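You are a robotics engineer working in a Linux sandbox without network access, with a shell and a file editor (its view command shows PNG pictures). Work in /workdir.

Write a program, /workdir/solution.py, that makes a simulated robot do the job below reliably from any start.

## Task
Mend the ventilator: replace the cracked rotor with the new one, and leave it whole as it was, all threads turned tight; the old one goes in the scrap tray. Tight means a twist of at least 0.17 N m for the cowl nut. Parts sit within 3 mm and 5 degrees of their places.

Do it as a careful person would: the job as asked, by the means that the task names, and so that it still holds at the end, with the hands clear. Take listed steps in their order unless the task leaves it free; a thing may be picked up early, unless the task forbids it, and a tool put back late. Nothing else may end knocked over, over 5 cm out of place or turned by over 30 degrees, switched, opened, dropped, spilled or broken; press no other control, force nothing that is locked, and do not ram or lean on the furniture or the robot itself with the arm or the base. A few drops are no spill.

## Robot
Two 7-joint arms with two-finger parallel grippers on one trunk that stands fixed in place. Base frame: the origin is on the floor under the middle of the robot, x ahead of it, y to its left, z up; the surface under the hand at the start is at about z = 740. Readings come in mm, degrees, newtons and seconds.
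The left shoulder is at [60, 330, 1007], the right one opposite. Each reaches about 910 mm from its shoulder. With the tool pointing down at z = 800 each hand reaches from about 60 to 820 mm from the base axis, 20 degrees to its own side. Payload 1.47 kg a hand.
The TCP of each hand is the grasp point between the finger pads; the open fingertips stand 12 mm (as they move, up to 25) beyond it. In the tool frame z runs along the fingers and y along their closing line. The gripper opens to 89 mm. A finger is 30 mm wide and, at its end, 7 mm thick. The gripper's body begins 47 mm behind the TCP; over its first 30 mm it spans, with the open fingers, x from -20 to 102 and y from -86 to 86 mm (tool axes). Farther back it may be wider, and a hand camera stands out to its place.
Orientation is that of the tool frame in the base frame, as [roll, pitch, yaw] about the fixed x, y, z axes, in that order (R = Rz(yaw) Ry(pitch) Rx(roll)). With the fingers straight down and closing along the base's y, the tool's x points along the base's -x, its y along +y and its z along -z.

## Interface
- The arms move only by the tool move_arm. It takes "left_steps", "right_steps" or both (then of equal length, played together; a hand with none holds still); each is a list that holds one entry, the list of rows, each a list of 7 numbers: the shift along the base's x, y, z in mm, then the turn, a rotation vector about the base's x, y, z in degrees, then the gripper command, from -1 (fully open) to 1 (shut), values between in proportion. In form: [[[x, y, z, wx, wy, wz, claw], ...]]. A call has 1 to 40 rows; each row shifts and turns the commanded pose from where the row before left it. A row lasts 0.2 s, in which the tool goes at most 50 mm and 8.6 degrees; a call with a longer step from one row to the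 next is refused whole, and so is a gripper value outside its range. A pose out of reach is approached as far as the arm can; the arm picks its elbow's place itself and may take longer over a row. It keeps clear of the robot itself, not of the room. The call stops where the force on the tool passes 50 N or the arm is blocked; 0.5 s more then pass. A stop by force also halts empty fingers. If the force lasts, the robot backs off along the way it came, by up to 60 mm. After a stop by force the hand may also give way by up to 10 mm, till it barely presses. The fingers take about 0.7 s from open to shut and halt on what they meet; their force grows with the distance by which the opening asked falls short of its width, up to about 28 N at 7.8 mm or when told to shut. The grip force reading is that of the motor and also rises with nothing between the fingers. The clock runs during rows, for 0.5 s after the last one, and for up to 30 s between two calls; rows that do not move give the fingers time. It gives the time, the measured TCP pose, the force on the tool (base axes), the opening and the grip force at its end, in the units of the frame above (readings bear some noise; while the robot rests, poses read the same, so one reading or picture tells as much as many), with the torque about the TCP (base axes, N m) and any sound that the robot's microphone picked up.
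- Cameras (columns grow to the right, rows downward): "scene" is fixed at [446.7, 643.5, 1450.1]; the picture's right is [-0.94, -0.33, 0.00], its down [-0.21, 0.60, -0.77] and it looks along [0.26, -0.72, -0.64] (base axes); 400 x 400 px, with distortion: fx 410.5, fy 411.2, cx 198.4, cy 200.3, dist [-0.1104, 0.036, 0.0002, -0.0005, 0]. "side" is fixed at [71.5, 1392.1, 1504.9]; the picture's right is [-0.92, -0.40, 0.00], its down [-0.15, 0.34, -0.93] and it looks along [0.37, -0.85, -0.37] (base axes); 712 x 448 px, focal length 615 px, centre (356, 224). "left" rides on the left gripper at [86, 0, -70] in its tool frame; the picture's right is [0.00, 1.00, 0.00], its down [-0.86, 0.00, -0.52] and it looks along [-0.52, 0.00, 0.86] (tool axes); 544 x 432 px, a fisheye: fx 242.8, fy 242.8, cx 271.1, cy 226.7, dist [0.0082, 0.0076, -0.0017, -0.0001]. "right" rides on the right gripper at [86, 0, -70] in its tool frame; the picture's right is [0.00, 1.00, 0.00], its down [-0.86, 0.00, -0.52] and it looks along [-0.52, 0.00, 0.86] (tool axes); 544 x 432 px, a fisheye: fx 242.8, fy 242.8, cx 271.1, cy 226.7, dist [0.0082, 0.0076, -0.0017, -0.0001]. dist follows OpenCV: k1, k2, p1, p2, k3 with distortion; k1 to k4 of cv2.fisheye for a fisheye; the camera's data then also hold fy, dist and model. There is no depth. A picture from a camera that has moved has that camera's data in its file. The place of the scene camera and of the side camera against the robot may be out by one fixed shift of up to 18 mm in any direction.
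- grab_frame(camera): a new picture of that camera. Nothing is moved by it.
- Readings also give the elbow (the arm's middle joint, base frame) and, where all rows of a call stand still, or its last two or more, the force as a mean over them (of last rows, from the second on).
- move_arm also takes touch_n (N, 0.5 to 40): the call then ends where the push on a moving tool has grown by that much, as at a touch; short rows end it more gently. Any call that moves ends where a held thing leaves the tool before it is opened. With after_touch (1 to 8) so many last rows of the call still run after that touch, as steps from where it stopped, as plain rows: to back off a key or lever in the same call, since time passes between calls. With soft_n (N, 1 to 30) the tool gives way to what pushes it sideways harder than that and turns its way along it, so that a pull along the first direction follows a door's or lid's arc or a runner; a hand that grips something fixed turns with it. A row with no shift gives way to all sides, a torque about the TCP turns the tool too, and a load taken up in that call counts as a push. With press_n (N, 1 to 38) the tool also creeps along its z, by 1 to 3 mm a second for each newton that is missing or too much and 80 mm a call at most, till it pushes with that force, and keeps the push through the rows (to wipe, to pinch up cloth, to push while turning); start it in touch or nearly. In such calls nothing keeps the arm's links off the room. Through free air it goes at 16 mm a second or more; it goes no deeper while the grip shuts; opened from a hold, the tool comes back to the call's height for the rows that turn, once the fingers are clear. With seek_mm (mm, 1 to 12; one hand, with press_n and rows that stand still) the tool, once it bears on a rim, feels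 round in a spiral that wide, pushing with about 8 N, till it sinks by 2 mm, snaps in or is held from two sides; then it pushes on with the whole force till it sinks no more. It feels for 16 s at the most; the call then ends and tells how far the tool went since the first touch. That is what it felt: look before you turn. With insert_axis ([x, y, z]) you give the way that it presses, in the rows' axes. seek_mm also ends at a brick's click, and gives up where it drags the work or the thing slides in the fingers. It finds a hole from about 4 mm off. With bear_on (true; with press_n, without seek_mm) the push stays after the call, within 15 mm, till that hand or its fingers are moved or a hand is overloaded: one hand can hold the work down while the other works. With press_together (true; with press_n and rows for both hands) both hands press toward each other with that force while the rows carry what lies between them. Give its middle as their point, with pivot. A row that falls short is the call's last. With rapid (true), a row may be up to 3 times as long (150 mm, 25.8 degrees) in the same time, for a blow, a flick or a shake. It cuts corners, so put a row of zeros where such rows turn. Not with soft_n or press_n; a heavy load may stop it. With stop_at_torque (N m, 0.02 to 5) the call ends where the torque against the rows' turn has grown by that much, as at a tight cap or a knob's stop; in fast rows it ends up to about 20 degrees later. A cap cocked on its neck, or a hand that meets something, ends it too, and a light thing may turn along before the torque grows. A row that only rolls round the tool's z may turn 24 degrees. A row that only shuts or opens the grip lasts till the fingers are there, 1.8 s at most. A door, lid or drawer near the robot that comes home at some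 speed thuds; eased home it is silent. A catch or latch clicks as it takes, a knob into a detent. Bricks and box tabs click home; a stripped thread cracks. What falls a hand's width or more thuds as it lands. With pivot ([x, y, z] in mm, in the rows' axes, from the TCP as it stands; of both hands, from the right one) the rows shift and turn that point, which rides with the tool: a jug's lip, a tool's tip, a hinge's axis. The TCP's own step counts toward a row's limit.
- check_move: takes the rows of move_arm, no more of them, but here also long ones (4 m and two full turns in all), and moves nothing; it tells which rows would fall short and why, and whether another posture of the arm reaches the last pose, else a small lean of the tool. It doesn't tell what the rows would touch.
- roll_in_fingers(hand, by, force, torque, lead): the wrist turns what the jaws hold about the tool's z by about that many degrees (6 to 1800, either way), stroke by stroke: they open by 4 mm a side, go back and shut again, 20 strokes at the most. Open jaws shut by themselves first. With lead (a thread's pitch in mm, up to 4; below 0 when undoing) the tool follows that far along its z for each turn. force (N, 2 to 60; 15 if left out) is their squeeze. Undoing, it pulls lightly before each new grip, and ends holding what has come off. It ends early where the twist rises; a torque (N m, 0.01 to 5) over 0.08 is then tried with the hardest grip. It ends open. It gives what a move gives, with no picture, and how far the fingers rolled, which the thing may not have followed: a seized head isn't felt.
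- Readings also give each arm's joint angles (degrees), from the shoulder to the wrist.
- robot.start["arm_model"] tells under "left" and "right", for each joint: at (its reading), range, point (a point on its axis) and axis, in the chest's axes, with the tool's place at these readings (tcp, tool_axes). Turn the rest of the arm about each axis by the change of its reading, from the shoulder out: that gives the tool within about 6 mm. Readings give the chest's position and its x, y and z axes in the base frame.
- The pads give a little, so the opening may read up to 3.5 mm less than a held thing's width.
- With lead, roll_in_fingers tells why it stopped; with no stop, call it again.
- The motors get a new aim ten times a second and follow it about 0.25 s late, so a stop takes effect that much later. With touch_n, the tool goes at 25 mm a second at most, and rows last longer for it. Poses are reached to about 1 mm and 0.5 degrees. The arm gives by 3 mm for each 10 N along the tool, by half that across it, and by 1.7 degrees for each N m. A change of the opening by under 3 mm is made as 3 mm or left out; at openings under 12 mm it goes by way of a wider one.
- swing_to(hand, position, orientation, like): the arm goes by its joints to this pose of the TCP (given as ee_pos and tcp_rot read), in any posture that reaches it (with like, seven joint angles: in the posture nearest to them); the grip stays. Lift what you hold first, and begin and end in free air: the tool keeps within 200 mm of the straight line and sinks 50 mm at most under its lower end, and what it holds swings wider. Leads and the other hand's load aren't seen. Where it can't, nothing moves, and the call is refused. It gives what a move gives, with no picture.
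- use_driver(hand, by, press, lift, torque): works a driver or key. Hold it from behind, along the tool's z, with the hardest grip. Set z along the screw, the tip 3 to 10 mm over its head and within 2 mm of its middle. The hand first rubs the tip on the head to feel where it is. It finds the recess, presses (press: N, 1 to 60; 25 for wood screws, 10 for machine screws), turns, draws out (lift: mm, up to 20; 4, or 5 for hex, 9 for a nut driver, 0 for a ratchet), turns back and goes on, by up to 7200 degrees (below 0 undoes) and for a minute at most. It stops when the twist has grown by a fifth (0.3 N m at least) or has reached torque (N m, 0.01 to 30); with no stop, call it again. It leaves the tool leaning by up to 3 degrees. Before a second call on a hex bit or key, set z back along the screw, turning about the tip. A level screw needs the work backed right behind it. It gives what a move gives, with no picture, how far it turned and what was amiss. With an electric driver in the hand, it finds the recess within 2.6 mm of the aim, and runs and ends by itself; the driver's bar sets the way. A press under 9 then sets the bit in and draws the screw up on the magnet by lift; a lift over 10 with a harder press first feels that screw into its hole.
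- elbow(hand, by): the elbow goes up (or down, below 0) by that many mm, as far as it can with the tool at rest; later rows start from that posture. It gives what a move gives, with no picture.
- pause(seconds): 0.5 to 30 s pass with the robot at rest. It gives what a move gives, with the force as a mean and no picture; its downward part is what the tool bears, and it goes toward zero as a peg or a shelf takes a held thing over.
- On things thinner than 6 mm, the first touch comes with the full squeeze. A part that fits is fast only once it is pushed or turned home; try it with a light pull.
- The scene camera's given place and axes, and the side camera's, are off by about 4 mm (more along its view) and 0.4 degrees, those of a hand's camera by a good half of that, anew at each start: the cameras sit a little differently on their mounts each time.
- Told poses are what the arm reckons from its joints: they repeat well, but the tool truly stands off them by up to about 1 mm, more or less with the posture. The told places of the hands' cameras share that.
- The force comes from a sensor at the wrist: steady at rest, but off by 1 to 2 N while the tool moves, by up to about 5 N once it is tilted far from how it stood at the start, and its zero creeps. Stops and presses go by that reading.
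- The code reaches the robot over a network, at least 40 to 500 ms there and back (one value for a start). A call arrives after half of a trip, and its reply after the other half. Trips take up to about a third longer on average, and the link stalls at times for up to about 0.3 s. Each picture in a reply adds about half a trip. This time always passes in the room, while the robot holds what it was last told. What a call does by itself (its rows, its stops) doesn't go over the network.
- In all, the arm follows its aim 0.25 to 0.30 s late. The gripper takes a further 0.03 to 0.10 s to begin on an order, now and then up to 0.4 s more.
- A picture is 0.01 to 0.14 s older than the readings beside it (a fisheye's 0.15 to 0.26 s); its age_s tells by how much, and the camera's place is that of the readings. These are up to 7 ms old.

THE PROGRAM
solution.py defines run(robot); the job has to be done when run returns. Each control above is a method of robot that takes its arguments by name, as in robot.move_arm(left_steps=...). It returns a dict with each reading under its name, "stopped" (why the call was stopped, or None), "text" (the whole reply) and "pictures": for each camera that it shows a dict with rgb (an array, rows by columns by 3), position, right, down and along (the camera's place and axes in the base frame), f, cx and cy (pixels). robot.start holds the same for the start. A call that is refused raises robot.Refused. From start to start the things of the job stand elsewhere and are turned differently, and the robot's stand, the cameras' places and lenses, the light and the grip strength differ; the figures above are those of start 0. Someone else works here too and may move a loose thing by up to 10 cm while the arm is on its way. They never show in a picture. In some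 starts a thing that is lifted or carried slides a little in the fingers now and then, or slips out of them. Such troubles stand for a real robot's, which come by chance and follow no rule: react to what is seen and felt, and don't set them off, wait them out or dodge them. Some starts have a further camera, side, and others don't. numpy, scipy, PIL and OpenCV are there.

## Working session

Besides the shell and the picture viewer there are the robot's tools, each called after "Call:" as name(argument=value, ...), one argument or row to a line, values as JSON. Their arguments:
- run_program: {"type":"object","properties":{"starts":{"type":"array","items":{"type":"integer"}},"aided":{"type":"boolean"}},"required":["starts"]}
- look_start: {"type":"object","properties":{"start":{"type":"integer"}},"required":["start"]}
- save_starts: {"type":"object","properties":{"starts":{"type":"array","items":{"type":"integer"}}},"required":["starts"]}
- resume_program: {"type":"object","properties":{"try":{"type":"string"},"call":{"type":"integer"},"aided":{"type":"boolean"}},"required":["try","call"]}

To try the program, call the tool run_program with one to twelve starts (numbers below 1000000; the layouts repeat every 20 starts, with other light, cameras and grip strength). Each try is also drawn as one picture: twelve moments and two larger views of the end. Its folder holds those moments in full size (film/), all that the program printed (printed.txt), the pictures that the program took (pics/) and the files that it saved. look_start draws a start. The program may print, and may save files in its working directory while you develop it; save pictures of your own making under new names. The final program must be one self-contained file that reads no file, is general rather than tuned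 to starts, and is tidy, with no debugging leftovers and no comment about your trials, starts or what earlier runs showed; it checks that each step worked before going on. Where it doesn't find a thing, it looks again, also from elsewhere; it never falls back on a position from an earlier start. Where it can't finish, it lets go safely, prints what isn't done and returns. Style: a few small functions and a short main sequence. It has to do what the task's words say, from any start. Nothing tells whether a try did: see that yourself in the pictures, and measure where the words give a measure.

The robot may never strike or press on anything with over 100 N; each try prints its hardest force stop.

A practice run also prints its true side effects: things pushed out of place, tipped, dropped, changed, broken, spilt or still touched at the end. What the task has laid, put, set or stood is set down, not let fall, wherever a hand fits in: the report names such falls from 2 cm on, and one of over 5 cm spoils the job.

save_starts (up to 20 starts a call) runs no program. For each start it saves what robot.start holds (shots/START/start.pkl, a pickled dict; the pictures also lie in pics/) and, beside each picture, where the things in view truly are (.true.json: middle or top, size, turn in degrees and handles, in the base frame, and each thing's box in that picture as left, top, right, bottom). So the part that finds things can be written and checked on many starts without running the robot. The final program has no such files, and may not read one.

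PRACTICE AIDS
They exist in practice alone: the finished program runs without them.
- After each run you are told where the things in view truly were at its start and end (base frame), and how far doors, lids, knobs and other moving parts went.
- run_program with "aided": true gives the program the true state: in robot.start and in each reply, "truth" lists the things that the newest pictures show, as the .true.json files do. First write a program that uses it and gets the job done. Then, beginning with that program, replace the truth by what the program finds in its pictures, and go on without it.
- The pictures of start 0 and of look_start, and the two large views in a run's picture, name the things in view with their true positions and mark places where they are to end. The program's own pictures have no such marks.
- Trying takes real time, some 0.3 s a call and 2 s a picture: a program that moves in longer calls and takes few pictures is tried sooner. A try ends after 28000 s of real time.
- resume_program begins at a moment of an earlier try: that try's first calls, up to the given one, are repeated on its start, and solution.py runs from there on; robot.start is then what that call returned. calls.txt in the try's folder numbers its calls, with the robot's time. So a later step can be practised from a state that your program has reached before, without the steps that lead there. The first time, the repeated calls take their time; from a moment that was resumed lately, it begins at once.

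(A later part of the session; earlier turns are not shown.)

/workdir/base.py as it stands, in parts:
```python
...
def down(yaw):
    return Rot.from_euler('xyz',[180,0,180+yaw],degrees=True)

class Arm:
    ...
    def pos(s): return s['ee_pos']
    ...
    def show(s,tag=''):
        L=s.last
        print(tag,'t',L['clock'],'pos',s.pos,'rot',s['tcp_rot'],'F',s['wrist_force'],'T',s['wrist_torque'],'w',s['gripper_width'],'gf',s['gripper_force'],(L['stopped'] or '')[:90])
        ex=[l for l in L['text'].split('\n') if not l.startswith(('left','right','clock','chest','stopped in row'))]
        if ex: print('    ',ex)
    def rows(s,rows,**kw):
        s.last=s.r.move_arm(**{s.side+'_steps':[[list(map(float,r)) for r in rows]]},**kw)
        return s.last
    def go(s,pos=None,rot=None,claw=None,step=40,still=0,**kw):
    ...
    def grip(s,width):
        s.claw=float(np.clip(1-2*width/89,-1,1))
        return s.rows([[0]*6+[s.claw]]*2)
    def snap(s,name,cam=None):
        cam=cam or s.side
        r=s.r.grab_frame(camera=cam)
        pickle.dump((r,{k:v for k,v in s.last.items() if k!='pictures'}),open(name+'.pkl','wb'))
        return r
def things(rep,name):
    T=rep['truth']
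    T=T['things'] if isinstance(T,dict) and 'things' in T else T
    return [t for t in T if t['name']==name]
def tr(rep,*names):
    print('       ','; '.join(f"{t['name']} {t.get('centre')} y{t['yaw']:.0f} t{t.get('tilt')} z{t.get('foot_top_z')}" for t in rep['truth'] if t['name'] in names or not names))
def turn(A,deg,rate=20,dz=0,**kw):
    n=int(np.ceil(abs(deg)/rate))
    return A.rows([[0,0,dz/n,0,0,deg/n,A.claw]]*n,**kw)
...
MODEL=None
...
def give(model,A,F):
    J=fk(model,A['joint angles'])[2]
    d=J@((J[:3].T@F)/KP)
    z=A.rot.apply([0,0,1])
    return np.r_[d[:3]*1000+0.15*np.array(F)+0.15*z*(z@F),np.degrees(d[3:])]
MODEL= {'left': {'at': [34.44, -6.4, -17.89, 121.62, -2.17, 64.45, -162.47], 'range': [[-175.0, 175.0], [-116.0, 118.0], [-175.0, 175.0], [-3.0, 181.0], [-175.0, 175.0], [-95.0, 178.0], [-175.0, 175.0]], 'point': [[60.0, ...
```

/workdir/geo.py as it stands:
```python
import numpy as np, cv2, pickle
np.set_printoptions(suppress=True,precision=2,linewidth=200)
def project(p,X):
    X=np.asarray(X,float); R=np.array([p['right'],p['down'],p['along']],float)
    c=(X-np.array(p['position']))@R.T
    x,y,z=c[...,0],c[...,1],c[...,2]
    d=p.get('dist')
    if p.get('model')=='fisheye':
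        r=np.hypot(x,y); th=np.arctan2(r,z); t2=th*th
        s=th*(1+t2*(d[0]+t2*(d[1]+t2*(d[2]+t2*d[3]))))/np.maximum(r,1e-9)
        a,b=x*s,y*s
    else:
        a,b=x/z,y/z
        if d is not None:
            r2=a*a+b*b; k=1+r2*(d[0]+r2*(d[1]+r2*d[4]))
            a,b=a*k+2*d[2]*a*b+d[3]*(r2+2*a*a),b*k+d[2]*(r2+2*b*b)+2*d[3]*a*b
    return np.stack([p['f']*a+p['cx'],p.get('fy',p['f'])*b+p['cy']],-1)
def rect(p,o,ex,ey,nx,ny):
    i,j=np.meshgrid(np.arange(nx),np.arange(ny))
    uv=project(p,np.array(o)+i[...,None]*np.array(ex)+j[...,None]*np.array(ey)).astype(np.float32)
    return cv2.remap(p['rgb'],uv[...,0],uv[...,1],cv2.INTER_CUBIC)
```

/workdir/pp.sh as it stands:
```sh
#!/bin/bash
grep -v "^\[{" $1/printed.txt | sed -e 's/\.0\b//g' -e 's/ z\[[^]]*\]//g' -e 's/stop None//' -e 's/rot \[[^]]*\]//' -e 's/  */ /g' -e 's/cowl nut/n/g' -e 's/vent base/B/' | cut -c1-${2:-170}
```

View /workdir/my/m.png

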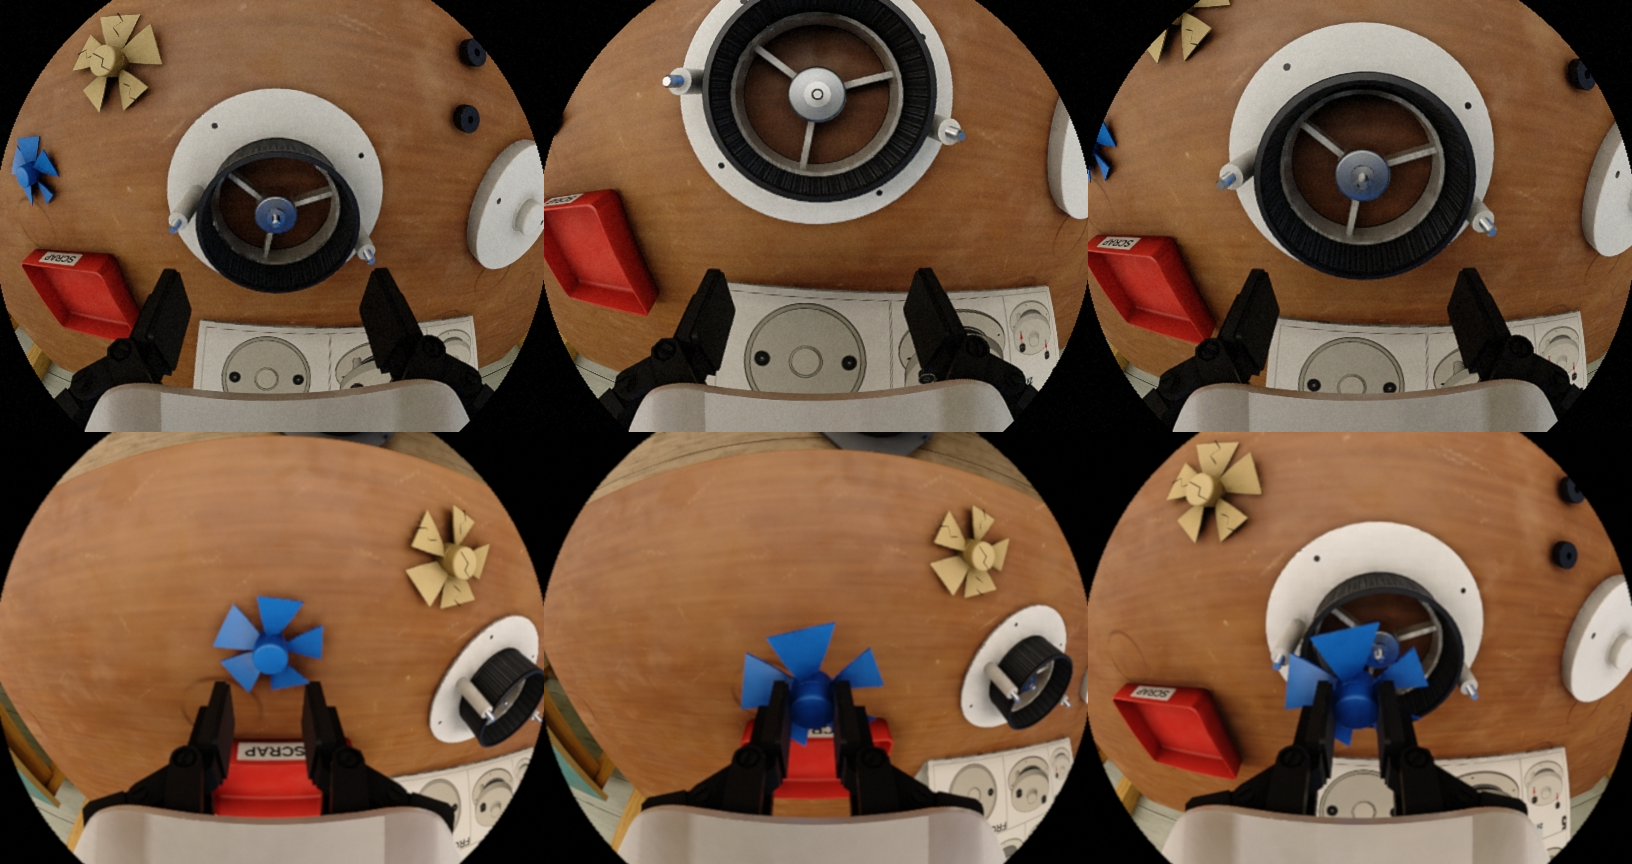

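```bash
cd /workdir && python3 - <<'EOF'
from geo import *
for n in 'ghi':
    r,s=pickle.load(open(f'runs/012_start0/{n}.pkl','rb')); print([l for l in s['text'].split('\n') if not l.startswith(('left_w','left_g','chest','right_w','right_g'))])
for s in range(20):
    d=pickle.load(open(f'shots/{s}/start.pkl','rb')); print(s,d['left_joint angles'],d['right_joint angles'])
EOF
```

```text
['clock: 381.6', 'left_ee_pos: [499.4, 299.7, 950.6]', 'left_tcp_rot: [179.9, -0.1, -180.0]', 'left_joint angles: [17.7, -4.5, -13.4, 124.6, -1.3, 59.8, -175.1]', 'left_elbow: [89.8, 333.1, 1303.1]', 'right_ee_pos: [577.1, -215.6, 830.1]', 'right_tcp_rot: [179.9, -0.2, 179.9]', 'right_joint angles: [134.1, -46.5, -110.7, 109.6, -50.1, 61.9, -135.0]', 'right_elbow: [252.0, -457.0, 1194.9]', "right joints allow a turn about the tool's z of: [330.0, -50.0]"]
['clock: 394.1', 'left_ee_pos: [499.5, 299.7, 950.5]', 'left_tcp_rot: [-180.0, -0.1, -180.0]', 'left_joint angles: [17.7, -4.5, -13.5, 124.6, -1.2, 59.9, -175.1]', 'left_elbow: [89.9, 333.0, 1303.0]', 'right_ee_pos: [575.8, -214.0, 858.3]', 'right_tcp_rot: [179.7, 0.2, 179.9]', 'right_joint angles: [131.5, -45.7, -106.1, 109.1, -49.0, 65.0, -135.2]', 'right_elbow: [243.0, -461.0, 1201.3]', "right joints allow a turn about the tool's z of: [330.0, -50.0]"]
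['clock: 398.1', 'left_ee_pos: [499.5, 299.7, 950.5]', 'left_tcp_rot: [179.9, -0.1, -180.0]', 'left_joint angles: [17.7, -4.5, -13.5, 124.6, -1.2, 59.9, -175.1]', 'left_elbow: [89.9, 333.0, 1303.0]', 'right_ee_pos: [624.7, 24.9, 846.6]', 'right_tcp_rot: [-180.0, 0.1, 179.8]', 'right_joint angles: [175.7, -78.4, -92.9, 64.6, -78.4, 92.4, -119.6]', 'right_elbow: [350.9, -299.1, 1063.1]', 'right hand out of reach, approached as far as the arm can: row 2 (row 2: joint 1 at its end (1 is at the shoulder); short by 5.0 mm and 0.0 degrees)', "right joints allow a turn about the tool's z of: [290.0, -50.0]"]
0 [34.4, -6.4, -17.9, 121.6, -2.2, 64.5, -162.5] [98.5, -38.2, -70.8, 114.4, -36.2, 82.0, -141.7]
1 [66.1, -22.4, -45.6, 113.7, -16.0, 82.5, -155.2] [83.3, -19.5, -51.2, 121.2, -15.9, 71.9, -141.2]
2 [-23.0, -12.9, 15.0, 127.6, 3.7, 64.9, 170.1] [21.6, 0.3, 4.7, 104.4, 0.0, 75.2, -153.7]
3 [-59.7, -29.2, 28.3, 120.6, 13.5, 85.6, 144.4] [41.6, 18.8, 5.3, 89.2, -1.9, 72.1, -132.8]
4 [60.5, -29.7, -33.0, 119.5, -15.7, 86.1, -147.9] [28.6, 1.5, 5.5, 111.8, -0.1, 66.8, -145.9]
5 [-79.7, -30.4, 54.0, 111.1, 24.1, 88.1, 149.3] [1.8, 14.3, 34.0, 90.8, -8.1, 77.3, -143.2]
6 [37.6, -22.1, -15.7, 123.6, -5.9, 77.9, -155.8] [27.9, -5.0, 1.2, 120.3, 0.1, 64.7, -150.9]
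7 [-87.2, -24.8, 63.2, 116.4, 22.7, 76.4, 148.3] [38.2, -6.6, 3.7, 108.9, 0.5, 77.7, -138.2]
8 [63.3, -40.6, -43.8, 127.0, -26.8, 85.3, -150.4] [37.5, -7.9, 3.5, 109.8, 0.5, 78.2, -139.1]
9 [53.2, -25.8, -41.0, 121.6, -16.8, 79.0, -161.4] [25.3, -3.7, 5.4, 113.1, 0.4, 70.6, -149.3]
10 [82.0, -50.5, -43.0, 122.8, -32.2, 97.3, -133.4] [25.5, -3.9, 5.2, 110.4, 0.5, 73.3, -149.3]
11 [-66.0, -9.1, 47.1, 112.6, 6.9, 73.7, 158.8] [30.6, 10.6, 11.1, 96.0, -2.1, 73.6, -137.8]
12 [53.6, -23.0, -27.4, 116.8, -10.5, 83.9, -150.7] [79.8, -32.6, -46.0, 120.3, -22.9, 84.2, -138.8]
13 [34.1, -14.6, -24.4, 128.7, -6.7, 64.7, -166.9] [30.2, 2.5, 5.2, 106.7, -0.2, 70.9, -144.6]
14 [74.1, -34.8, -55.6, 126.3, -29.1, 76.9, -148.9] [-55.7, 39.8, 90.4, 103.5, -40.5, 79.9, -136.6]
15 [-60.5, -38.7, 43.5, 127.8, 25.7, 82.9, 152.6] [23.9, 2.6, 12.0, 101.2, -0.5, 76.3, -143.9]
16 [81.6, -45.3, -46.0, 125.4, -31.0, 89.7, -134.3] [4.2, 7.4, 25.7, 100.1, -3.4, 73.3, -149.3]
17 [54.8, -28.3, -39.8, 124.3, -18.0, 78.7, -157.9] [28.1, 0.5, 5.4, 111.5, 0.0, 68.1, -146.5]
18 [38.8, -18.2, -15.0, 120.7, -4.8, 77.0, -154.4] [77.8, -35.8, -44.5, 121.5, -24.1, 85.9, -139.0]
19 [76.7, -22.6, -55.4, 120.5, -19.2, 73.7, -150.9] [46.3, -15.7, -8.4, 116.1, -2.3, 79.4, -141.4]
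```

```bash
cd /workdir && grep -n grab runs/012_start0/calls.txt | tail -6; cat >> base.py <<'EOF'
def exact(A,p,tol=0.35,n=4):
    for k in range(n):
        e=np.array(p)-A.pos
        if np.linalg.norm(e[:2])<tol and abs(e[2])<1: break
        A.go(A.pos+e*(1 if np.linalg.norm(e)>2 else .7),step=10)
EOF
cat base.py > solution.py; cat >> solution.py <<'EOF'
def run(robot):
    L=Arm(robot,'left'); R=Arm(robot,'right')
    R.last=robot.swing_to(hand='right',position=[560,-150,880],orientation=[180,0,180-0],like=[20,20,0,100,0,60,-160]); R.show('swing'); print(R['joint angles'])
    c=np.array([627,41])
    R.go([c[0],c[1],850]); print(R['joint angles']); exact(R,[c[0],c[1],828]); R.show(); tr(R.snap('i'),'rotor','vent base')
    for dx in (4,3,2,1.2,0):
        exact(R,[c[0]+dx,c[1],822])
        R.go([*R.pos[:2],800],step=.5,touch_n=2); R.show('touch %.1f'%dx);  tr(R.last,'rotor','vent base')
        if dx: R.go([*R.pos[:2],822],step=2)
    d=give(MODEL['right'],R,np.array([0,0,-1.]))
    for k in range(10):
        R.rows([[*d,1]]*3+[[0,0,0,0,0,0,1]]*2); R.show('push');  tr(R.last,'rotor','vent base')
    R.rows([[*-d,1]]*30); R.show(); R.grip(36); R.go(R.pos+[0,0,60]); tr(R.snap('j'),'rotor','vent base','fly screen'); R.go([450,-300,900])
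    L.go([621,329,860],down(0),claw=1-2*60/89); r=L.snap('k'); L.go([621,329,787],step=10); L.grip(0); L.go(L.pos+[0,0,85],step=10)
    b=things(r,'vent base')[0]['centre']
    L.go([b[0],b[1],870],step=20); exact(L,[b[0],b[1],842]); tr(L.snap('l'),'vent cowl','vent base')
    for dx in (4,3,2,1.2,0):
        exact(L,[b[0]+dx,b[1],838])
        L.go([*L.pos[:2],818],step=.5,touch_n=2); L.show('touch %.1f'%dx);  tr(L.snap('m%d'%dx),'vent cowl','vent base')
        if dx: L.go([*L.pos[:2],838],step=2)
    L.grip(60); L.go(L.pos+[0,0,50]); tr(L.snap('n'))
EOF
```

```text
187:187 371.8 s grab_frame
189:189 374.3 s grab_frame
191:191 376.8 s grab_frame
194:194 381.8 s grab_frame
202:202 394.4 s grab_frame
205:205 398.3 s grab_frame
```

Call:
resume_program(
  try="012_start0",
  call=201,
  aided=true,
)

```text
start 0: the program crashed; ended at 395 s after 1 calls; force stops 0; side effects: rv rotor is still touched; picture: runs/013_start0/film.png
truly, at the start (base frame, mm): vent base middle [623.0, 43.0, 771.0], turned -109.0 degrees; fly screen middle [623.0, 43.0, 768.0], turned -109.0 degrees; vent cowl middle [623.0, 43.0, 795.0], turned -109.0 degrees; rotor middle [576.0, -215.0, 751.0], turned 24.0 degrees; cowl nut middle [644.0, 104.0, 803.0], turned -109.0 degrees; cowl nut middle [602.0, -18.0, 803.0], turned -109.0 degrees; scrap top [745.0, -210.0, 744.0], turned -90.0 degrees; scrap tray middle [745.0, -210.0, 757.0], turned -90.0 degrees; vent leaflet middle [894.0, 150.0, 873.0], turned -96.0 degrees
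truly, at the end (base frame, mm): vent base middle [627.0, 41.0, 771.0], turned -101.0 degrees; fly screen middle [625.0, 42.0, 768.0], turned -101.0 degrees; vent cowl middle [621.0, 329.0, 759.0], turned -101.0 degrees; rotor middle [576.0, -215.0, 831.0], turned 115.0 degrees; cowl nut middle [481.0, 201.0, 747.0], turned -167.0 degrees; cowl nut middle [540.0, 201.0, 747.0], turned -164.0 degrees; cracked rotor middle [499.0, -80.0, 751.0], turned 26.0 degrees; scrap top [745.0, -210.0, 744.0], turned -90.0 degrees; scrap tray middle [745.0, -210.0, 757.0], turned -90.0 degrees; vent leaflet middle [894.0, 150.0, 873.0], turned -96.0 degrees
Traceback (most recent call last):
  File "solution.py", line 80, in run
    R.last=robot.swing_to(hand='right',position=[560,-150,880],orientation=[180,0,180-0],like=[20,20,0,100,0,60,-160]); R.show('swing'); print(R['joint angles'])
           ~~~~~~~~~~~~~~^^^^^^^^^^^^^^^^^^^^^^^^^^^^^^^^^^^^^^^^^^^^^^^^^^^^^^^^^^^^^^^^^^^^^^^^^^^^^^^^^^^^^^^^^^^^^
Refused: it found no way there; nothing moved
```

```bash
cd /workdir && ./pp.sh runs/013_start0 140| head -40
```

```text
Traceback (most recent call last):
 File "solution.py", line 80, in run
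 R.last=robot.swing_to(hand='right',position=[560,-150,880],orientation=[180,0,180-0],like=[20,20,0,100,0,60,-160]); R.show('swing'); print(
 ~~~~~~~~~~~~~~^^^^^^^^^^^^^^^^^^^^^^^^^^^^^^^^^^^^^^^^^^^^^^^^^^^^^^^^^^^^^^^^^^^^^^^^^^^^^^^^^^^^^^^^^^^^^
Refused: it found no way there; nothing moved
```

```bash
cd /workdir && cp solution.py exp_insert.py; cat base.py > solution.py; cat >> solution.py <<'EOF'
def run(robot):
    L=Arm(robot,'left'); R=Arm(robot,'right')
    for A,y in ((L,330),(R,-330)):
        A.go([390,y,1000]); print(A.side,A['joint angles'],end=' ')
        A.last=robot.elbow(hand=A.side,by=200); print(A['joint angles'],A.last['clock'],A.last['stopped'],A.last['text'].split('\n')[-1])
    for A,y in ((L,1),(R,-1)):
        for p,t in (([600,150*y,850],0),([600,150*y,850],170*y),([480,330*y,850],0),([400,0,850],0),([400,0,850],-150*y),([600,30*y,850],0),([500,330*y,850],100*y),([650,130*y,850],-100*y),([390,330*y,1000],0)):
            A.go(p)
            if t: turn(A,t)
            print('   ',p,t,A['joint angles'].round(),A['elbow'][2],A.last['stopped'])
EOF
```

```text
(no output)
```

Call:
run_program(
  starts=[0,14],
)

```text
start 0: the program ran to its end; ended at 66 s after 30 calls; force stops 0; side effects: none; picture: runs/014_start0/film.png
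truly, at the start (base frame, mm): vent base middle [623.0, 43.0, 771.0], turned -109.0 degrees; fly screen middle [623.0, 43.0, 768.0], turned -109.0 degrees; vent cowl middle [623.0, 43.0, 795.0], turned -109.0 degrees; rotor middle [576.0, -215.0, 751.0], turned 24.0 degrees; cowl nut middle [644.0, 104.0, 803.0], turned -109.0 degrees; cowl nut middle [602.0, -18.0, 803.0], turned -109.0 degrees; scrap top [745.0, -210.0, 744.0], turned -90.0 degrees; scrap tray middle [745.0, -210.0, 757.0], turned -90.0 degrees; vent leaflet middle [894.0, 150.0, 873.0], turned -96.0 degrees
truly, at the end (base frame, mm): vent base middle [623.0, 43.0, 771.0], turned -109.0 degrees; fly screen middle [623.0, 43.0, 768.0], turned -109.0 degrees; vent cowl middle [623.0, 43.0, 795.0], turned -109.0 degrees; rotor middle [576.0, -215.0, 751.0], turned 24.0 degrees; cowl nut middle [644.0, 104.0, 803.0], turned -109.0 degrees; cowl nut middle [602.0, -18.0, 803.0], turned -109.0 degrees; scrap top [745.0, -210.0, 744.0], turned -90.0 degrees
left [  26.4  -31.3  -22.   138.1  -11.8   71.6 -168.9] [  12.5  -29.2  -10.4  138.3   -5.4   70.6 -174.9] 3.7 None chest axes: [[1.0, 0.0, 0.0], [0.0, 1.0, 0.0], [0.0, 0.0, 1.0]]
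right [  72.6  -56.   -51.3  135.1  -40.4   88.2 -140.8] [  25.9  -31.1  -21.6  138.1  -11.6   71.6 -169.1] 7.2 None chest axes: [[1.0, 0.0, 0.0], [0.0, 1.0, -0.0001], [0.0, 0.0001, 1.0]]
    [600, 150, 850] 0 [  21.   26.   -2.  102.    1.   52. -162.] 1247.1 None
    [600, 150, 850] 170 [ 46.  30. -32. 102.  19.  54.  -4.] 1239.1 None
    [480, 330, 850] 0 [ 42.   1. -42. 137.   1.  42. -11.] 1298.9 None
    [400, 0, 850] 0 [ 65.  11. -22. 126.   6.  44.  30.] 1286.0 None
    [400, 0, 850] -150 [  52.   10.   -8.  126.    2.   44. -118.] 1286.9 None
    [600, 30, 850] 0 [  37.   35.  -11.   88.    7.   58. -135.] 1216.2 None
    [500, 330, 850] 100 [ 25.   5. -25. 133.   3.  43. -62.] 1295.0 None
    [650, 130, 850] -100 [  18.   36.    1.   86.   -1.   58. -141.] 1214.0 None
    [390, 330, 1000] 0 [   9.  -29.   -8.  138.   -4.   70. -156.] 1289.1 None
    [600, -150, 850] 0 [  32.   27.  -16.  102.    9.   52. -167.] 1245.1 None
    [600, -150, 850] -170 [ 57.  35. -46. 101.  30.  57. -10.] 1227.2 None
    [480, -330, 850] 0 [ 68.   2. -68. 137.   3.  42. -12.] 1299.1 None
    [400, 0, 850] 0 [ 88.  14. -45. 125.  14.  46.  24.] 1283.0 None
    [400, 0, 850] 150 [  67.   11.  -23.  126.    6.   44. -120.] 1285.9 None
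    [600, -30, 850] 0 [  48.   38.  -25.   87.   18.   59. -141.] 1209.0 None
    [500, -330, 850] -100 [ 48.   6. -49. 133.   7.  43. -65.] 1295.1 None
    [650, -130, 850] 100 [  31.   37.  -16.   86.   11.   58. -148.] 1210.9 None
    [390, -330, 1000] 0 [  26.  -32.  -22.  139.  -12.   71. -149.] 1282.0 None

start 14: the program ran to its end; ended at 62 s after 30 calls; force stops 0; side effects: none; picture: runs/014_start14/film.png
truly, at the start (base frame, mm): vent base middle [578.0, 146.0, 771.0], turned -30.0 degrees; fly screen middle [578.0, 146.0, 768.0], turned -30.0 degrees; vent cowl middle [578.0, 146.0, 795.0], turned -30.0 degrees; rotor middle [437.0, -138.0, 751.0], turned -127.0 degrees; cowl nut middle [523.0, 178.0, 803.0], turned -30.0 degrees; cowl nut middle [633.0, 113.0, 803.0], turned -30.0 degrees; scrap top [595.0, -260.0, 744.0], turned -90.0 degrees; scrap tray middle [595.0, -260.0, 757.0], turned -90.0 degrees; vent leaflet middle [854.0, 40.0, 873.0], turned -86.0 degrees
truly, at the end (base frame, mm): vent base middle [578.0, 146.0, 771.0], turned -30.0 degrees; fly screen middle [578.0, 146.0, 768.0], turned -30.0 degrees; vent cowl middle [578.0, 146.0, 795.0], turned -30.0 degrees; rotor middle [437.0, -138.0, 751.0], turned -127.0 degrees; cowl nut middle [523.0, 178.0, 803.0], turned -30.0 degrees; cowl nut middle [633.0, 113.0, 803.0], turned -30.0 degrees; scrap top [595.0, -260.0, 744.0], turned -90.0 degrees; scrap tray middle [595.0, -260.0, 757.0], turned -90.0 degrees
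left [  62.4  -47.5  -47.   136.5  -33.2   81.6 -148.1] [  17.1  -29.7  -14.3  138.3   -7.5   70.9 -172.9] 2.5 None chest axes: [[1.0, 0.0, 0.0], [0.0, 1.0, 0.0001], [0.0, -0.0001, 1.0]]
right [-104.8   58.5  127.9  134.7  -42.3   90.2 -138.8] [-158.7   30.1  162.3  138.    -9.3   71.2 -171.2] 6.0 None chest axes: [[1.0, 0.0, 0.0], [0.0, 1.0, -0.0002], [0.0, 0.0002, 1.0]]
    [600, 150, 850] 0 [  25.   26.   -7.  102.    4.   52. -164.] 1247.0 None
    [600, 150, 850] 170 [ 49.  31. -36. 101.  22.  54.  -6.] 1235.9 None
    [480, 330, 850] 0 [ 48.   1. -48. 138.   2.  42. -11.] 1299.1 None
    [400, 0, 850] 0 [ 71.  11. -28. 125.   8.  45.  28.] 1285.0 None
    [400, 0, 850] -150 [  56.   10.  -12.  125.    3.   45. -118.] 1286.0 None
    [600, 30, 850] 0 [  40.   36.  -14.   87.   10.   58. -137.] 1213.0 None
    [500, 330, 850] 100 [ 27.   5. -28. 132.   3.  44. -62.] 1295.1 None
    [650, 130, 850] -100 [  22.   36.   -5.   86.    3.   58. -143.] 1212.0 None
    [390, 330, 1000] 0 [  15.  -29.  -12.  138.   -6.   71. -154.] 1287.9 None
    [600, -150, 850] 0 [-134.  -30.  148.  102.   19.   54. -174.] 1238.8 None
    [600, -150, 850] -170 [-113.  -44.  119.  100.   43.   63.  -18.] 1201.0 None
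    [480, -330, 850] 0 [-93. -24.  92. 136.  33.  48. -34.] 1274.2 None
    [400, 0, 850] 0 [-65. -38. 102. 122.  45.  58.   3.] 1232.8 None
    [400, 0, 850] 150 [ -83.  -17.  125.  125.   19.   47. -130.] 1278.1 None
    [600, -30, 850] 0 [-118.  -44.  135.   86.   33.   64. -150.] 1190.7 None
    [500, -330, 850] -100 [-101.  -28.   98.  131.   36.   51.  -87.] 1263.1 None
    [650, -130, 850] 100 [-131.  -44.  138.   84.   31.   63. -159.] 1190.0 None
    [390, -330, 1000] 0 [-127.   41.  138.  137.  -27.   77. -134.] 1253.8 None
```

```bash
cd /workdir && cat base.py > solution.py; cat >> solution.py <<'EOF'
def run(robot):
    L=Arm(robot,'left'); R=Arm(robot,'right')
    for A,y in ((R,-330),(L,330)):
        A.go([500,y,1020]); print(A.side,A['joint angles'],end=' ')
        for k in range(2):
          try:
            A.last=robot.swing_to(hand=A.side,position=[500,y,1020],orientation=[180,0,180+20*np.sign(y)],like=[0,0,0,115,0,68,-160]); print(A['joint angles'],A.last['clock'],A.pos); break
          except robot.Refused as e:
            print(e); A.last=robot.elbow(hand=A.side,by=200); print(A['joint angles'],A.last['clock'])
EOF
```

```text
(no output)
```

Call:
run_program(
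  starts=[0,14,10],
)

```text
start 0: the program ran to its end; ended at 7 s after 4 calls; force stops 0; side effects: none; picture: runs/015_start0/film.png
truly, at the start (base frame, mm): vent base middle [623.0, 43.0, 771.0], turned -109.0 degrees; fly screen middle [623.0, 43.0, 768.0], turned -109.0 degrees; vent cowl middle [623.0, 43.0, 795.0], turned -109.0 degrees; rotor middle [576.0, -215.0, 751.0], turned 24.0 degrees; cowl nut middle [644.0, 104.0, 803.0], turned -109.0 degrees; cowl nut middle [602.0, -18.0, 803.0], turned -109.0 degrees; scrap top [745.0, -210.0, 744.0], turned -90.0 degrees; scrap tray middle [745.0, -210.0, 757.0], turned -90.0 degrees; vent leaflet middle [894.0, 150.0, 873.0], turned -96.0 degrees
truly, at the end (base frame, mm): vent base middle [623.0, 43.0, 771.0], turned -109.0 degrees; fly screen middle [623.0, 43.0, 768.0], turned -109.0 degrees; vent cowl middle [623.0, 43.0, 795.0], turned -109.0 degrees; rotor middle [576.0, -215.0, 751.0], turned 24.0 degrees; cowl nut middle [644.0, 104.0, 803.0], turned -109.0 degrees; cowl nut middle [602.0, -18.0, 803.0], turned -109.0 degrees; scrap top [745.0, -210.0, 744.0], turned -90.0 degrees; scrap tray middle [745.0, -210.0, 757.0], turned -90.0 degrees
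right [  91.4  -41.7  -70.   113.6  -38.8   84.7 -148.4] [   3.3   -7.4   -3.1  116.3   -0.4   71.  -159.5] 3.9 [ 499.8 -329.9 1020.2]
left [  39.5   -9.3  -36.9  116.    -5.8   71.5 -175.4] [   3.    -7.4   -2.8  116.4   -0.4   71.  -159.6] 7.2 [ 499.8  329.7 1019.5]

start 14: the program ran to its end; ended at 10 s after 4 calls; force stops 0; side effects: none; picture: runs/015_start14/film.png
truly, at the start (base frame, mm): vent base middle [578.0, 146.0, 771.0], turned -30.0 degrees; fly screen middle [578.0, 146.0, 768.0], turned -30.0 degrees; vent cowl middle [578.0, 146.0, 795.0], turned -30.0 degrees; rotor middle [437.0, -138.0, 751.0], turned -127.0 degrees; cowl nut middle [523.0, 178.0, 803.0], turned -30.0 degrees; cowl nut middle [633.0, 113.0, 803.0], turned -30.0 degrees; scrap top [595.0, -260.0, 744.0], turned -90.0 degrees; scrap tray middle [595.0, -260.0, 757.0], turned -90.0 degrees; vent leaflet middle [854.0, 40.0, 873.0], turned -86.0 degrees
truly, at the end (base frame, mm): vent base middle [578.0, 146.0, 771.0], turned -30.0 degrees; fly screen middle [578.0, 146.0, 768.0], turned -30.0 degrees; vent cowl middle [578.0, 146.0, 795.0], turned -30.0 degrees; rotor middle [437.0, -138.0, 751.0], turned -127.0 degrees; cowl nut middle [523.0, 178.0, 803.0], turned -30.0 degrees; cowl nut middle [633.0, 113.0, 803.0], turned -30.0 degrees; scrap top [595.0, -260.0, 744.0], turned -90.0 degrees; scrap tray middle [595.0, -260.0, 757.0], turned -90.0 degrees
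right [ -86.5   44.2  110.   113.1  -41.    86.4 -146.5] [   1.1   -7.4   -1.   116.3   -0.3   71.  -159.8] 6.2 [ 499.8 -329.6 1019.6]
left [  81.8  -27.4  -69.   114.8  -26.2   77.2 -158.5] [   2.9   -7.4   -2.7  116.4   -0.4   70.9 -159.6] 9.6 [ 499.7  330.  1019.2]

start 10: the program ran to its end; ended at 8 s after 4 calls; force stops 0; side effects: none; picture: runs/015_start10/film.png
truly, at the start (base frame, mm): vent base middle [637.0, 180.0, 771.0], turned -11.0 degrees; fly screen middle [637.0, 180.0, 768.0], turned -11.0 degrees; vent cowl middle [637.0, 180.0, 795.0], turned -11.0 degrees; rotor middle [670.0, -20.0, 751.0], turned 118.0 degrees; cowl nut middle [574.0, 192.0, 803.0], turned -11.0 degrees; cowl nut middle [700.0, 168.0, 803.0], turned -11.0 degrees; scrap top [745.0, -210.0, 744.0], turned -90.0 degrees; scrap tray middle [745.0, -210.0, 757.0], turned -90.0 degrees
truly, at the end (base frame, mm): vent base middle [637.0, 180.0, 771.0], turned -11.0 degrees; fly screen middle [637.0, 180.0, 768.0], turned -11.0 degrees; vent cowl middle [637.0, 180.0, 795.0], turned -11.0 degrees; rotor middle [670.0, -20.0, 751.0], turned 118.0 degrees; cowl nut middle [574.0, 192.0, 803.0], turned -11.0 degrees; cowl nut middle [700.0, 168.0, 803.0], turned -11.0 degrees; scrap top [745.0, -210.0, 744.0], turned -90.0 degrees; scrap tray middle [745.0, -210.0, 757.0], turned -90.0 degrees
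right [  39.1   -9.2  -36.6  116.1   -5.7   71.3 -175.4] [   2.6   -7.5   -2.5  116.4   -0.2   70.9 -159.8] 3.8 [ 500.  -329.8 1019.9]
left [  93.4  -44.7  -69.9  113.1  -41.4   86.7 -146.5] [   3.4   -7.2   -3.3  116.    -0.3   71.3 -159.9] 8.1 [ 500.5  330.5 1020.1]
```

```bash
cd /workdir && python3 - <<'EOF'
s=open('exp_insert.py').read()
s=s.replace("R.last=robot.swing_to(hand='right',position=[560,-150,880],orientation=[180,0,180-0],like=[20,20,0,100,0,60,-160]);","R.go([390,-300,1000]); R.last=robot.elbow(hand='right',by=200); R.go([560,-150,880]);")
open('solution.py','w').write(s)
EOF
```

```text
(no output)
```

Call:
resume_program(
  try="012_start0",
  call=201,
  aided=true,
)

```text
start 0: the program ran to its end; ended at 556 s after 96 calls; force stops 0; side effects: none; picture: runs/016_start0/film.png
truly, at the start (base frame, mm): vent base middle [623.0, 43.0, 771.0], turned -109.0 degrees; fly screen middle [623.0, 43.0, 768.0], turned -109.0 degrees; vent cowl middle [623.0, 43.0, 795.0], turned -109.0 degrees; rotor middle [576.0, -215.0, 751.0], turned 24.0 degrees; cowl nut middle [644.0, 104.0, 803.0], turned -109.0 degrees; cowl nut middle [602.0, -18.0, 803.0], turned -109.0 degrees; scrap top [745.0, -210.0, 744.0], turned -90.0 degrees; scrap tray middle [745.0, -210.0, 757.0], turned -90.0 degrees; vent leaflet middle [894.0, 150.0, 873.0], turned -96.0 degrees
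truly, at the end (base frame, mm): vent base middle [626.0, 41.0, 771.0], turned -101.0 degrees; fly screen middle [624.0, 42.0, 768.0], turned -101.0 degrees; vent cowl middle [626.0, 42.0, 795.0], turned -101.0 degrees; rotor middle [627.0, 40.0, 778.0], turned 116.0 degrees; cowl nut middle [481.0, 201.0, 747.0], turned -167.0 degrees; cowl nut middle [540.0, 201.0, 747.0], turned -164.0 degrees; cracked rotor middle [499.0, -80.0, 751.0], turned 26.0 degrees; scrap top [745.0, -210.0, 744.0], turned -90.0 degrees; vent leaflet middle [894.0, 150.0, 873.0], turned -96.0 degrees; scrap tray middle [745.0, -210.0, 757.0], turned -90.0 degrees
 771.0] y-101 t0 z[740.0, 803.0]; fly screen [624.0, 42.0, 768.0] y-101 t0 z[746.0, 791.0]; rotor [627.0, 40.0, 778.0] y115 t0 z[767.0, 790.0]
        vent base [626.0, 41.0, 771.0] y-101 t0 z[740.0, 803.0]; vent cowl [626.0, 41.0, 813.0] y-101 t0 z[794.0, 833.0]
touch 4.0 t 515.8 pos [629.9  40.3 834.6] rot [ 180.     0.1 -180. ] F [-0.2  0.4  0.2] T [-0.11  0.   -0.01] w 40.7 gf 28.1 stopped in row 12 (left hand): the force on the tool changed by as much as was asked; the 
        vent base [626.0, 41.0, 771.0] y-101 t0 z[740.0, 803.0]; vent cowl [630.0, 40.0, 806.0] y-101 t0 z[787.0, 826.0]
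touch 3.0 t 522.3 pos [628.9  40.5 834.6] rot [-179.9    0.1  179.9] F [-0.4  0.4  0.4] T [-0.11 -0.01 -0.03] w 40.7 gf 28.0 stopped in row 10 (left hand): the force on the tool changed by as much as was asked; the 
        vent base [626.0, 41.0, 771.0] y-101 t0 z[740.0, 803.0]; vent cowl [629.0, 41.0, 806.0] y-101 t0 z[787.0, 825.0]
touch 2.0 t 531.1 pos [628.2  40.2 834.5] rot [-179.9    0.1 -180. ] F [0.  0.  0.2] T [-0.09  0.02 -0.01] w 40.7 gf 27.6 stopped in row 11 (left hand): the force on the tool changed by as much as was asked; the 
        vent base [626.0, 41.0, 771.0] y-101 t0 z[740.0, 803.0]; vent cowl [628.0, 41.0, 806.0] y-101 t0 z[787.0, 825.0]
touch 1.2 t 539.5 pos [627.9  41.2 834.6] rot [-179.9    0.1  179.9] F [-0.1  0.5  0. ] T [-0.1   0.02 -0.03] w 40.7 gf 28.1 stopped in row 10 (left hand): the force on the tool changed by as much as was asked; the 
        vent base [626.0, 41.0, 771.0] y-101 t0 z[740.0, 803.0]; vent cowl [628.0, 42.0, 806.0] y-101 t0 z[787.0, 825.0]
touch 0.0 t 552.6 pos [626.   41.5 823.7] rot [-179.9    0.1 -180. ] F [-0.1  0.3  0.5] T [-0.12  0.02  0.  ] w 40.7 gf 27.8 stopped in row 33 (left hand): the force on the tool changed by as much as was asked; the 
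        vent base [626.0, 41.0, 771.0] y-101 t0 z[740.0, 803.0]; vent cowl [626.0, 42.0, 795.0] y-101 t0 z[776.0, 814.0]
        vent base [626.0, 41.0, 771.0] y-101 t0 z[740.0, 803.0]; fly screen [624.0, 42.0, 768.0] y-101 t0 z[746.0, 791.0]; vent cowl [626.0, 42.0, 795.0] y-101 t0 z[776.0, 814.0]; rotor [627.0, 40.0, 778.0] y116 t0 z[767.0, 790.0]; cowl nut [481.0, 201.0, 747.0] y-167 t0 z[740.0, 755.0]; cowl nut [540.0, 201.0, 747.0] y-164 t0 z[740.0, 755.0]; cracked rotor [499.0, -80.0, 751.0] y26 t0 z[740.0, 763.0]; scrap None y-90 tNone zNone; vent leaflet [894.0, 150.0, 873.0] y-96 t0 z[740.0, 1005.0]; scrap tray [745.0, -210.0, 757.0] y-90 t0 z[740.0, 775.0]
```

```bash
cd /workdir && ./pp.sh runs/016_start0 120| head -44
```

```text
swing t 401.2 pos [ 560.5 -151. 880.7] F [ 0.5 0.7 -0.5] T [-0.12 0.07 -0.01] w 23.2 gf 27.8 
[ 29.9 17. -11.1 110.4 4.3 52.7 -163.5]
[ 35.8 48.7 -4.3 64.7 3.6 66.4 -148.8]
 t 408.5 pos [626.4 40.8 827.9] F [ 0.9 0.6 -0.5] T [-0.09 0.12 -0.01] w 23.2 gf 27.5 
 B [627, 41, 771] y-101 t0; rotor [626, 40, 801] y115 t0
touch 4 t 417.7 pos [631.6 41.2 813.9] F [1.2 0.9 0.3] T [-0.12 0.12 -0.01] w 23.2 gf 28.3 stopped in row 20 (right hand
 B [627, 41, 771] y-101 t0; rotor [631, 40, 787] y115 t0
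touch 3 t 428.6 pos [629.7 41.4 813.9] F [1. 0.6 0.1] T [-0.07 0.11 -0.01] w 23.2 gf 27.8 stopped in row 22 (right hand)
 B [627, 41, 771] y-101 t0; rotor [630, 40, 787] y115 t0
touch 2 t 439 pos [629.5 41.3 813.9] F [0.7 1.2 0.2] T [-0.15 0.05 -0.01] w 23.2 gf 28.1 stopped in row 20 (right hand):
 B [627, 41, 771] y-101 t0; rotor [630, 40, 787] y115 t0
touch 1.2 t 446.9 pos [628.1 40.9 813.2] F [ 0.5 0.9 -0.2] T [-0.13 0.1 -0.01] w 23.2 gf 28 stopped in row 21 (right han
 B [627, 41, 771] y-101 t0; rotor [628, 40, 786] y115 t0
touch 0 t 457.7 pos [627.1 40.8 813.1] F [ 0.4 0.2 -0.2] T [-0.04 0.04 -0.01] w 23.2 gf 27.4 stopped in row 21 (right ha
 B [627, 41, 771] y-101 t0; rotor [627, 40, 786] y115 t0
push t 459.5 pos [626.6 40.8 810.5] F [0.9 0.7 0.1] T [-0.1 0.09 -0.01] w 23.2 gf 28.1 
 B [626, 41, 771] y-101 t0; rotor [626, 40, 784] y115 t0
push t 461.3 pos [625.8 40.2 808.2] F [1.2 0.7 0.2] T [-0.07 0.02 -0.02] w 23.2 gf 27.6 
 B [625, 40, 771] y-101 t0; rotor [626, 39, 781] y115 t0
push t 463.1 pos [625. 40.2 805.6] F [0.3 1. 0.1] T [-0.15 0.01 -0.01] w 23.2 gf 27.8 
 B [624, 40, 771] y-101 t0; rotor [625, 39, 779] y115 t0
push t 465 pos [625. 40.3 805.1] F [0.9 0.9 3. ] T [-0.12 -0.01 -0.01] w 23.2 gf 27.6 
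 B [624, 40, 771] y-101 t0; rotor [625, 39, 778] y115 t0
push t 466.8 pos [625. 40.6 805.1] F [0.4 0.4 5.7] T [-0.11 -0.02 -0.02] w 23.2 gf 28.1 
 B [624, 40, 771] y-101 t0; rotor [625, 39, 778] y115 t0
push t 468.6 pos [624.7 40.6 804.9] F [0.5 1. 7.7] T [ 0. -0.02 -0.01] w 23.2 gf 28 
 B [624, 40, 771] y-101 t0; rotor [625, 39, 778] y115 t0
push t 470.5 pos [624.7 40.6 804.9] F [ 0.7 0.8 11. ] T [-0.03 0.05 -0.01] w 23.2 gf 27.8 
 B [624, 40, 771] y-101 t0; rotor [625, 39, 778] y115 t0
push t 472.3 pos [624.9 40.8 804.8] F [ 0. 0.3 13.5] T [-0.05 0.09 -0.01] w 23.2 gf 27.8 
 B [624, 40, 771] y-101 t0; rotor [625, 40, 778] y115 t0
push t 474.1 pos [625. 40.9 804.8] F [ 0.1 0.1 15.8] T [-0.08 0.11 -0.01] w 23.2 gf 27.5 
 B [624, 40, 771] y-101 t0; rotor [625, 40, 778] y115 t0
push t 475.9 pos [625.2 41. 804.6] F [-0.4 -0.2 18.9] T [-0.15 0.07 -0.01] w 23.2 gf 27.9 
 B [624, 40, 771] y-101 t0; rotor [625, 40, 778] y115 t1
 t 482.7 pos [626.7 41.3 812.7] F [ 0.8 0.7 -0.2] T [-0.11 0.09 -0.02] w 23.2 gf 28 
 B [626, 41, 771] y-101 t0; fly screen [624, 42, 768] y-101 t0; rotor [627, 40, 778] y115 t0
 B [626, 41, 771] y-101 t0; vent cowl [626, 41, 813] y-101 t0
touch 4 t 515.8 pos [629.9 40.3 834.6] F [-0.2 0.4 0.2] T [-0.11 0. -0.01] w 40.7 gf 28.1 stopped in row 12 (left hand):
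 B [626, 41, 771] y-101 t0; vent cowl [630, 40, 806] y-101 t0
touch 3 t 522.3 pos [628.9 40.5 834.6] F [-0.4 0.4 0.4] T [-0.11 -0.01 -0.03] w 40.7 gf 28 stopped in row 10 (left hand)
 B [626, 41, 771] y-101 t0; vent cowl [629, 41, 806] y-101 t0
touch 2 t 531.1 pos [628.2 40.2 834.5] F [0. 0. 0.2] T [-0.09 0.02 -0.01] w 40.7 gf 27.6 stopped in row 11 (left hand): 
 B [626, 41, 771] y-101 t0; vent cowl [628, 41, 806] y-101 t0
```

```bash
cd /workdir && tail -2 runs/016_start0/calls.txt; cat base.py > solution.py; cat >> solution.py <<'EOF'
def trn(r):
    print('       ','; '.join(f"{t['name']} {t.get('centre')} y{t['yaw']:.0f} t{t.get('tilt')} f{t['foot_top_z'][0]}" for t in r['truth'] if t['name'] in ('cowl nut','vent base') and t['centre'][2]>760))
def run(robot):
    L=Arm(robot,'left'); R=Arm(robot,'right')
    L.go([540,201,850],claw=1-2*40/89); turn(L,200); L.go([540,201,767],step=10); L.grip(0); L.grip(36); turn(L,90); L.grip(0); L.show('grip'); L.go(L.pos+[0,0,85])
    s=np.array([626,41.3])+64*np.array([np.cos(np.radians(79)),np.sin(np.radians(79))])
    L.go([*s,850]); trn(L.snap('a'))
    for dx in (4,3,2,1,0):
        exact(L,[s[0]+dx,s[1],834])
        L.go([*L.pos[:2],822],step=.4,touch_n=2); L.show('touch %.1f'%dx);  trn(L.last)
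        if dx: L.go([*L.pos[:2],834],step=2)
    d=give(MODEL['left'],L,np.array([0,0,-1.]))
    L.rows([[*d,1]]*3+[[0,0,0,0,0,0,1]]*2); L.show('push'); trn(L.last)
    for k in range(5):
        turn(L,-60,dz=-1/6); L.show('turn'); trn(L.last)
    L.rows([[*-d,1]]*3+[[0,0,0,0,0,0,1]]*2); L.show('relax'); trn(L.last)
    L.rows([[*-d,1]]*2+[[0,0,0,0,0,0,1]]*2); L.show('pull'); trn(L.last)
    L.rows([[*d,1]]*2+[[0,0,0,0,0,0,1]]*2); L.show('relax'); trn(L.last)
    for k in range(8):
        L.grip(36); turn(L,300,rate=24); L.grip(0); turn(L,-300,rate=10,dz=-.7,stop_at_torque=.1); L.show('turn'); trn(L.last)
        if L.last['stopped']: print(L.last['stopped'])
        if L.last['stopped'] and k>4: break
    for k in range(6):
        turn(L,-4,rate=2); L.show('slow'); trn(L.last)
EOF
```

```text
296 555.5 s move_arm
297 555.8 s grab_frame
```

Call:
resume_program(
  try="016_start0",
  call=296,
  aided=true,
)

```text
start 0: the program ran to its end; ended at 753 s after 86 calls; force stops 0; side effects: rv nut is still touched; picture: runs/017_start0/film.png
truly, at the start (base frame, mm): vent base middle [623.0, 43.0, 771.0], turned -109.0 degrees; fly screen middle [623.0, 43.0, 768.0], turned -109.0 degrees; vent cowl middle [623.0, 43.0, 795.0], turned -109.0 degrees; rotor middle [576.0, -215.0, 751.0], turned 24.0 degrees; cowl nut middle [644.0, 104.0, 803.0], turned -109.0 degrees; cowl nut middle [602.0, -18.0, 803.0], turned -109.0 degrees; scrap top [745.0, -210.0, 744.0], turned -90.0 degrees; scrap tray middle [745.0, -210.0, 757.0], turned -90.0 degrees; vent leaflet middle [894.0, 150.0, 873.0], turned -96.0 degrees
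truly, at the end (base frame, mm): vent base middle [633.0, 168.0, 771.0], turned 94.0 degrees; fly screen middle [632.0, 169.0, 768.0], turned 97.0 degrees; vent cowl middle [633.0, 169.0, 795.0], turned 94.0 degrees; rotor middle [632.0, 169.0, 778.0], turned -51.0 degrees; cowl nut middle [481.0, 201.0, 747.0], turned -167.0 degrees; cowl nut middle [637.0, 104.0, 803.0], turned 17.0 degrees; cracked rotor middle [499.0, -80.0, 751.0], turned 26.0 degrees; scrap top [745.0, -210.0, 744.0], turned -90.0 degrees; vent leaflet middle [894.0, 150.0, 873.0], turned -96.0 degrees; scrap tray middle [745.0, -210.0, 757.0], turned -90.0 degrees
 base [624.0, 42.0, 772.0] y-102 t0 f740.0; cowl nut [637.0, 105.0, 806.0] y75 t0 f799.0
turn t 688.9 pos [637.8 104.6 826.5] rot [179.8  -0.1 170. ] F [-0.1  0.2 -0.8] T [ 0.12 -0.03 -0.03] w 23.9 gf 28.5 
        vent base [618.0, 44.0, 772.0] y-103 t0 f740.0; cowl nut [632.0, 106.0, 807.0] y139 t0 f799.0
turn t 705.3 pos [637.9 104.6 826.7] rot [179.8  -0.2 170.3] F [ 0.1  0.2 -0.7] T [ 0.12  0.   -0.01] w 23.7 gf 27.9 
        vent base [621.0, 44.0, 772.0] y-110 t0 f740.0; cowl nut [643.0, 104.0, 806.0] y-141 t0 f798.0
turn t 719.4 pos [638.5 104.7 825.9] rot [-179.9   -0.1  170.1] F [ 0.   0.9 -0.1] T [-0.02  0.   -0.03] w 23.7 gf 28.4 
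        vent base [618.0, 45.0, 771.0] y-110 t0 f740.0; cowl nut [640.0, 105.0, 804.0] y-79 t0 f796.0
turn t 733.0 pos [638.1 104.6 826.2] rot [180.    0.2 170.5] F [-0.1  0.5  0.4] T [0.02 0.05 0.01] w 23.7 gf 27.7 
        vent base [675.0, 157.0, 771.0] y55 t0 f740.0; cowl nut [638.0, 105.0, 803.0] y-19 t0 f796.0
turn t 745.9 pos [638.1 104.5 826.6] rot [-179.9    0.1  170.3] F [-0.5  0.5  0.3] T [ 0.08 -0.01 -0.02] w 23.7 gf 27.9 
        vent base [608.0, 161.0, 771.0] y117 t0 f740.0; cowl nut [637.0, 105.0, 803.0] y41 t0 f796.0
slow t 747.1 pos [637.6 104.1 826.6] rot [-180.     0.   166.4] F [-1.   0.1  0.1] T [-0.02  0.01  0.06] w 23.7 gf 27.5 
        vent base [611.0, 163.0, 771.0] y113 t0 f740.0; cowl nut [637.0, 104.0, 803.0] y37 t0 f796.0
slow t 748.4 pos [638.1 104.3 826.6] rot [180.   -0.1 162.5] F [-0.7 -0.3  0.1] T [0.05 0.02 0.07] w 23.7 gf 27.7 
        vent base [616.0, 165.0, 771.0] y110 t0 f740.0; cowl nut [637.0, 105.0, 803.0] y33 t0 f796.0
slow t 749.6 pos [637.9 104.3 826.6] rot [179.9  -0.2 158.6] F [-0.8 -0.5 -0.1] T [0.15 0.02 0.09] w 23.7 gf 28.2 
        vent base [620.0, 166.0, 771.0] y106 t0 f740.0; cowl nut [637.0, 105.0, 803.0] y29 t0 f796.0
slow t 750.7 pos [637.7 104.1 826.6] rot [179.9  -0.2 154.5] F [-0.7 -0.3  0. ] T [-0.01  0.03  0.08] w 23.7 gf 28.0 
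        vent base [624.0, 167.0, 771.0] y102 t0 f740.0; cowl nut [637.0, 105.0, 803.0] y25 t0 f796.0
slow t 751.9 pos [637.9 104.  826.6] rot [180.    0.  150.3] F [-0.3  0.   0.1] T [-0.04  0.07  0.04] w 23.7 gf 27.8 
        vent base [629.0, 168.0, 771.0] y98 t0 f740.0; cowl nut [637.0, 104.0, 803.0] y21 t0 f796.0
slow t 753.1 pos [637.6 104.  826.6] rot [-180.    -0.1  146.3] F [-0.6  0.   0.1] T [0.03 0.06 0.11] w 23.7 gf 28.1 
        vent base [633.0, 168.0, 771.0] y94 t0 f740.0; cowl nut [637.0, 104.0, 803.0] y17 t0 f796.0
```

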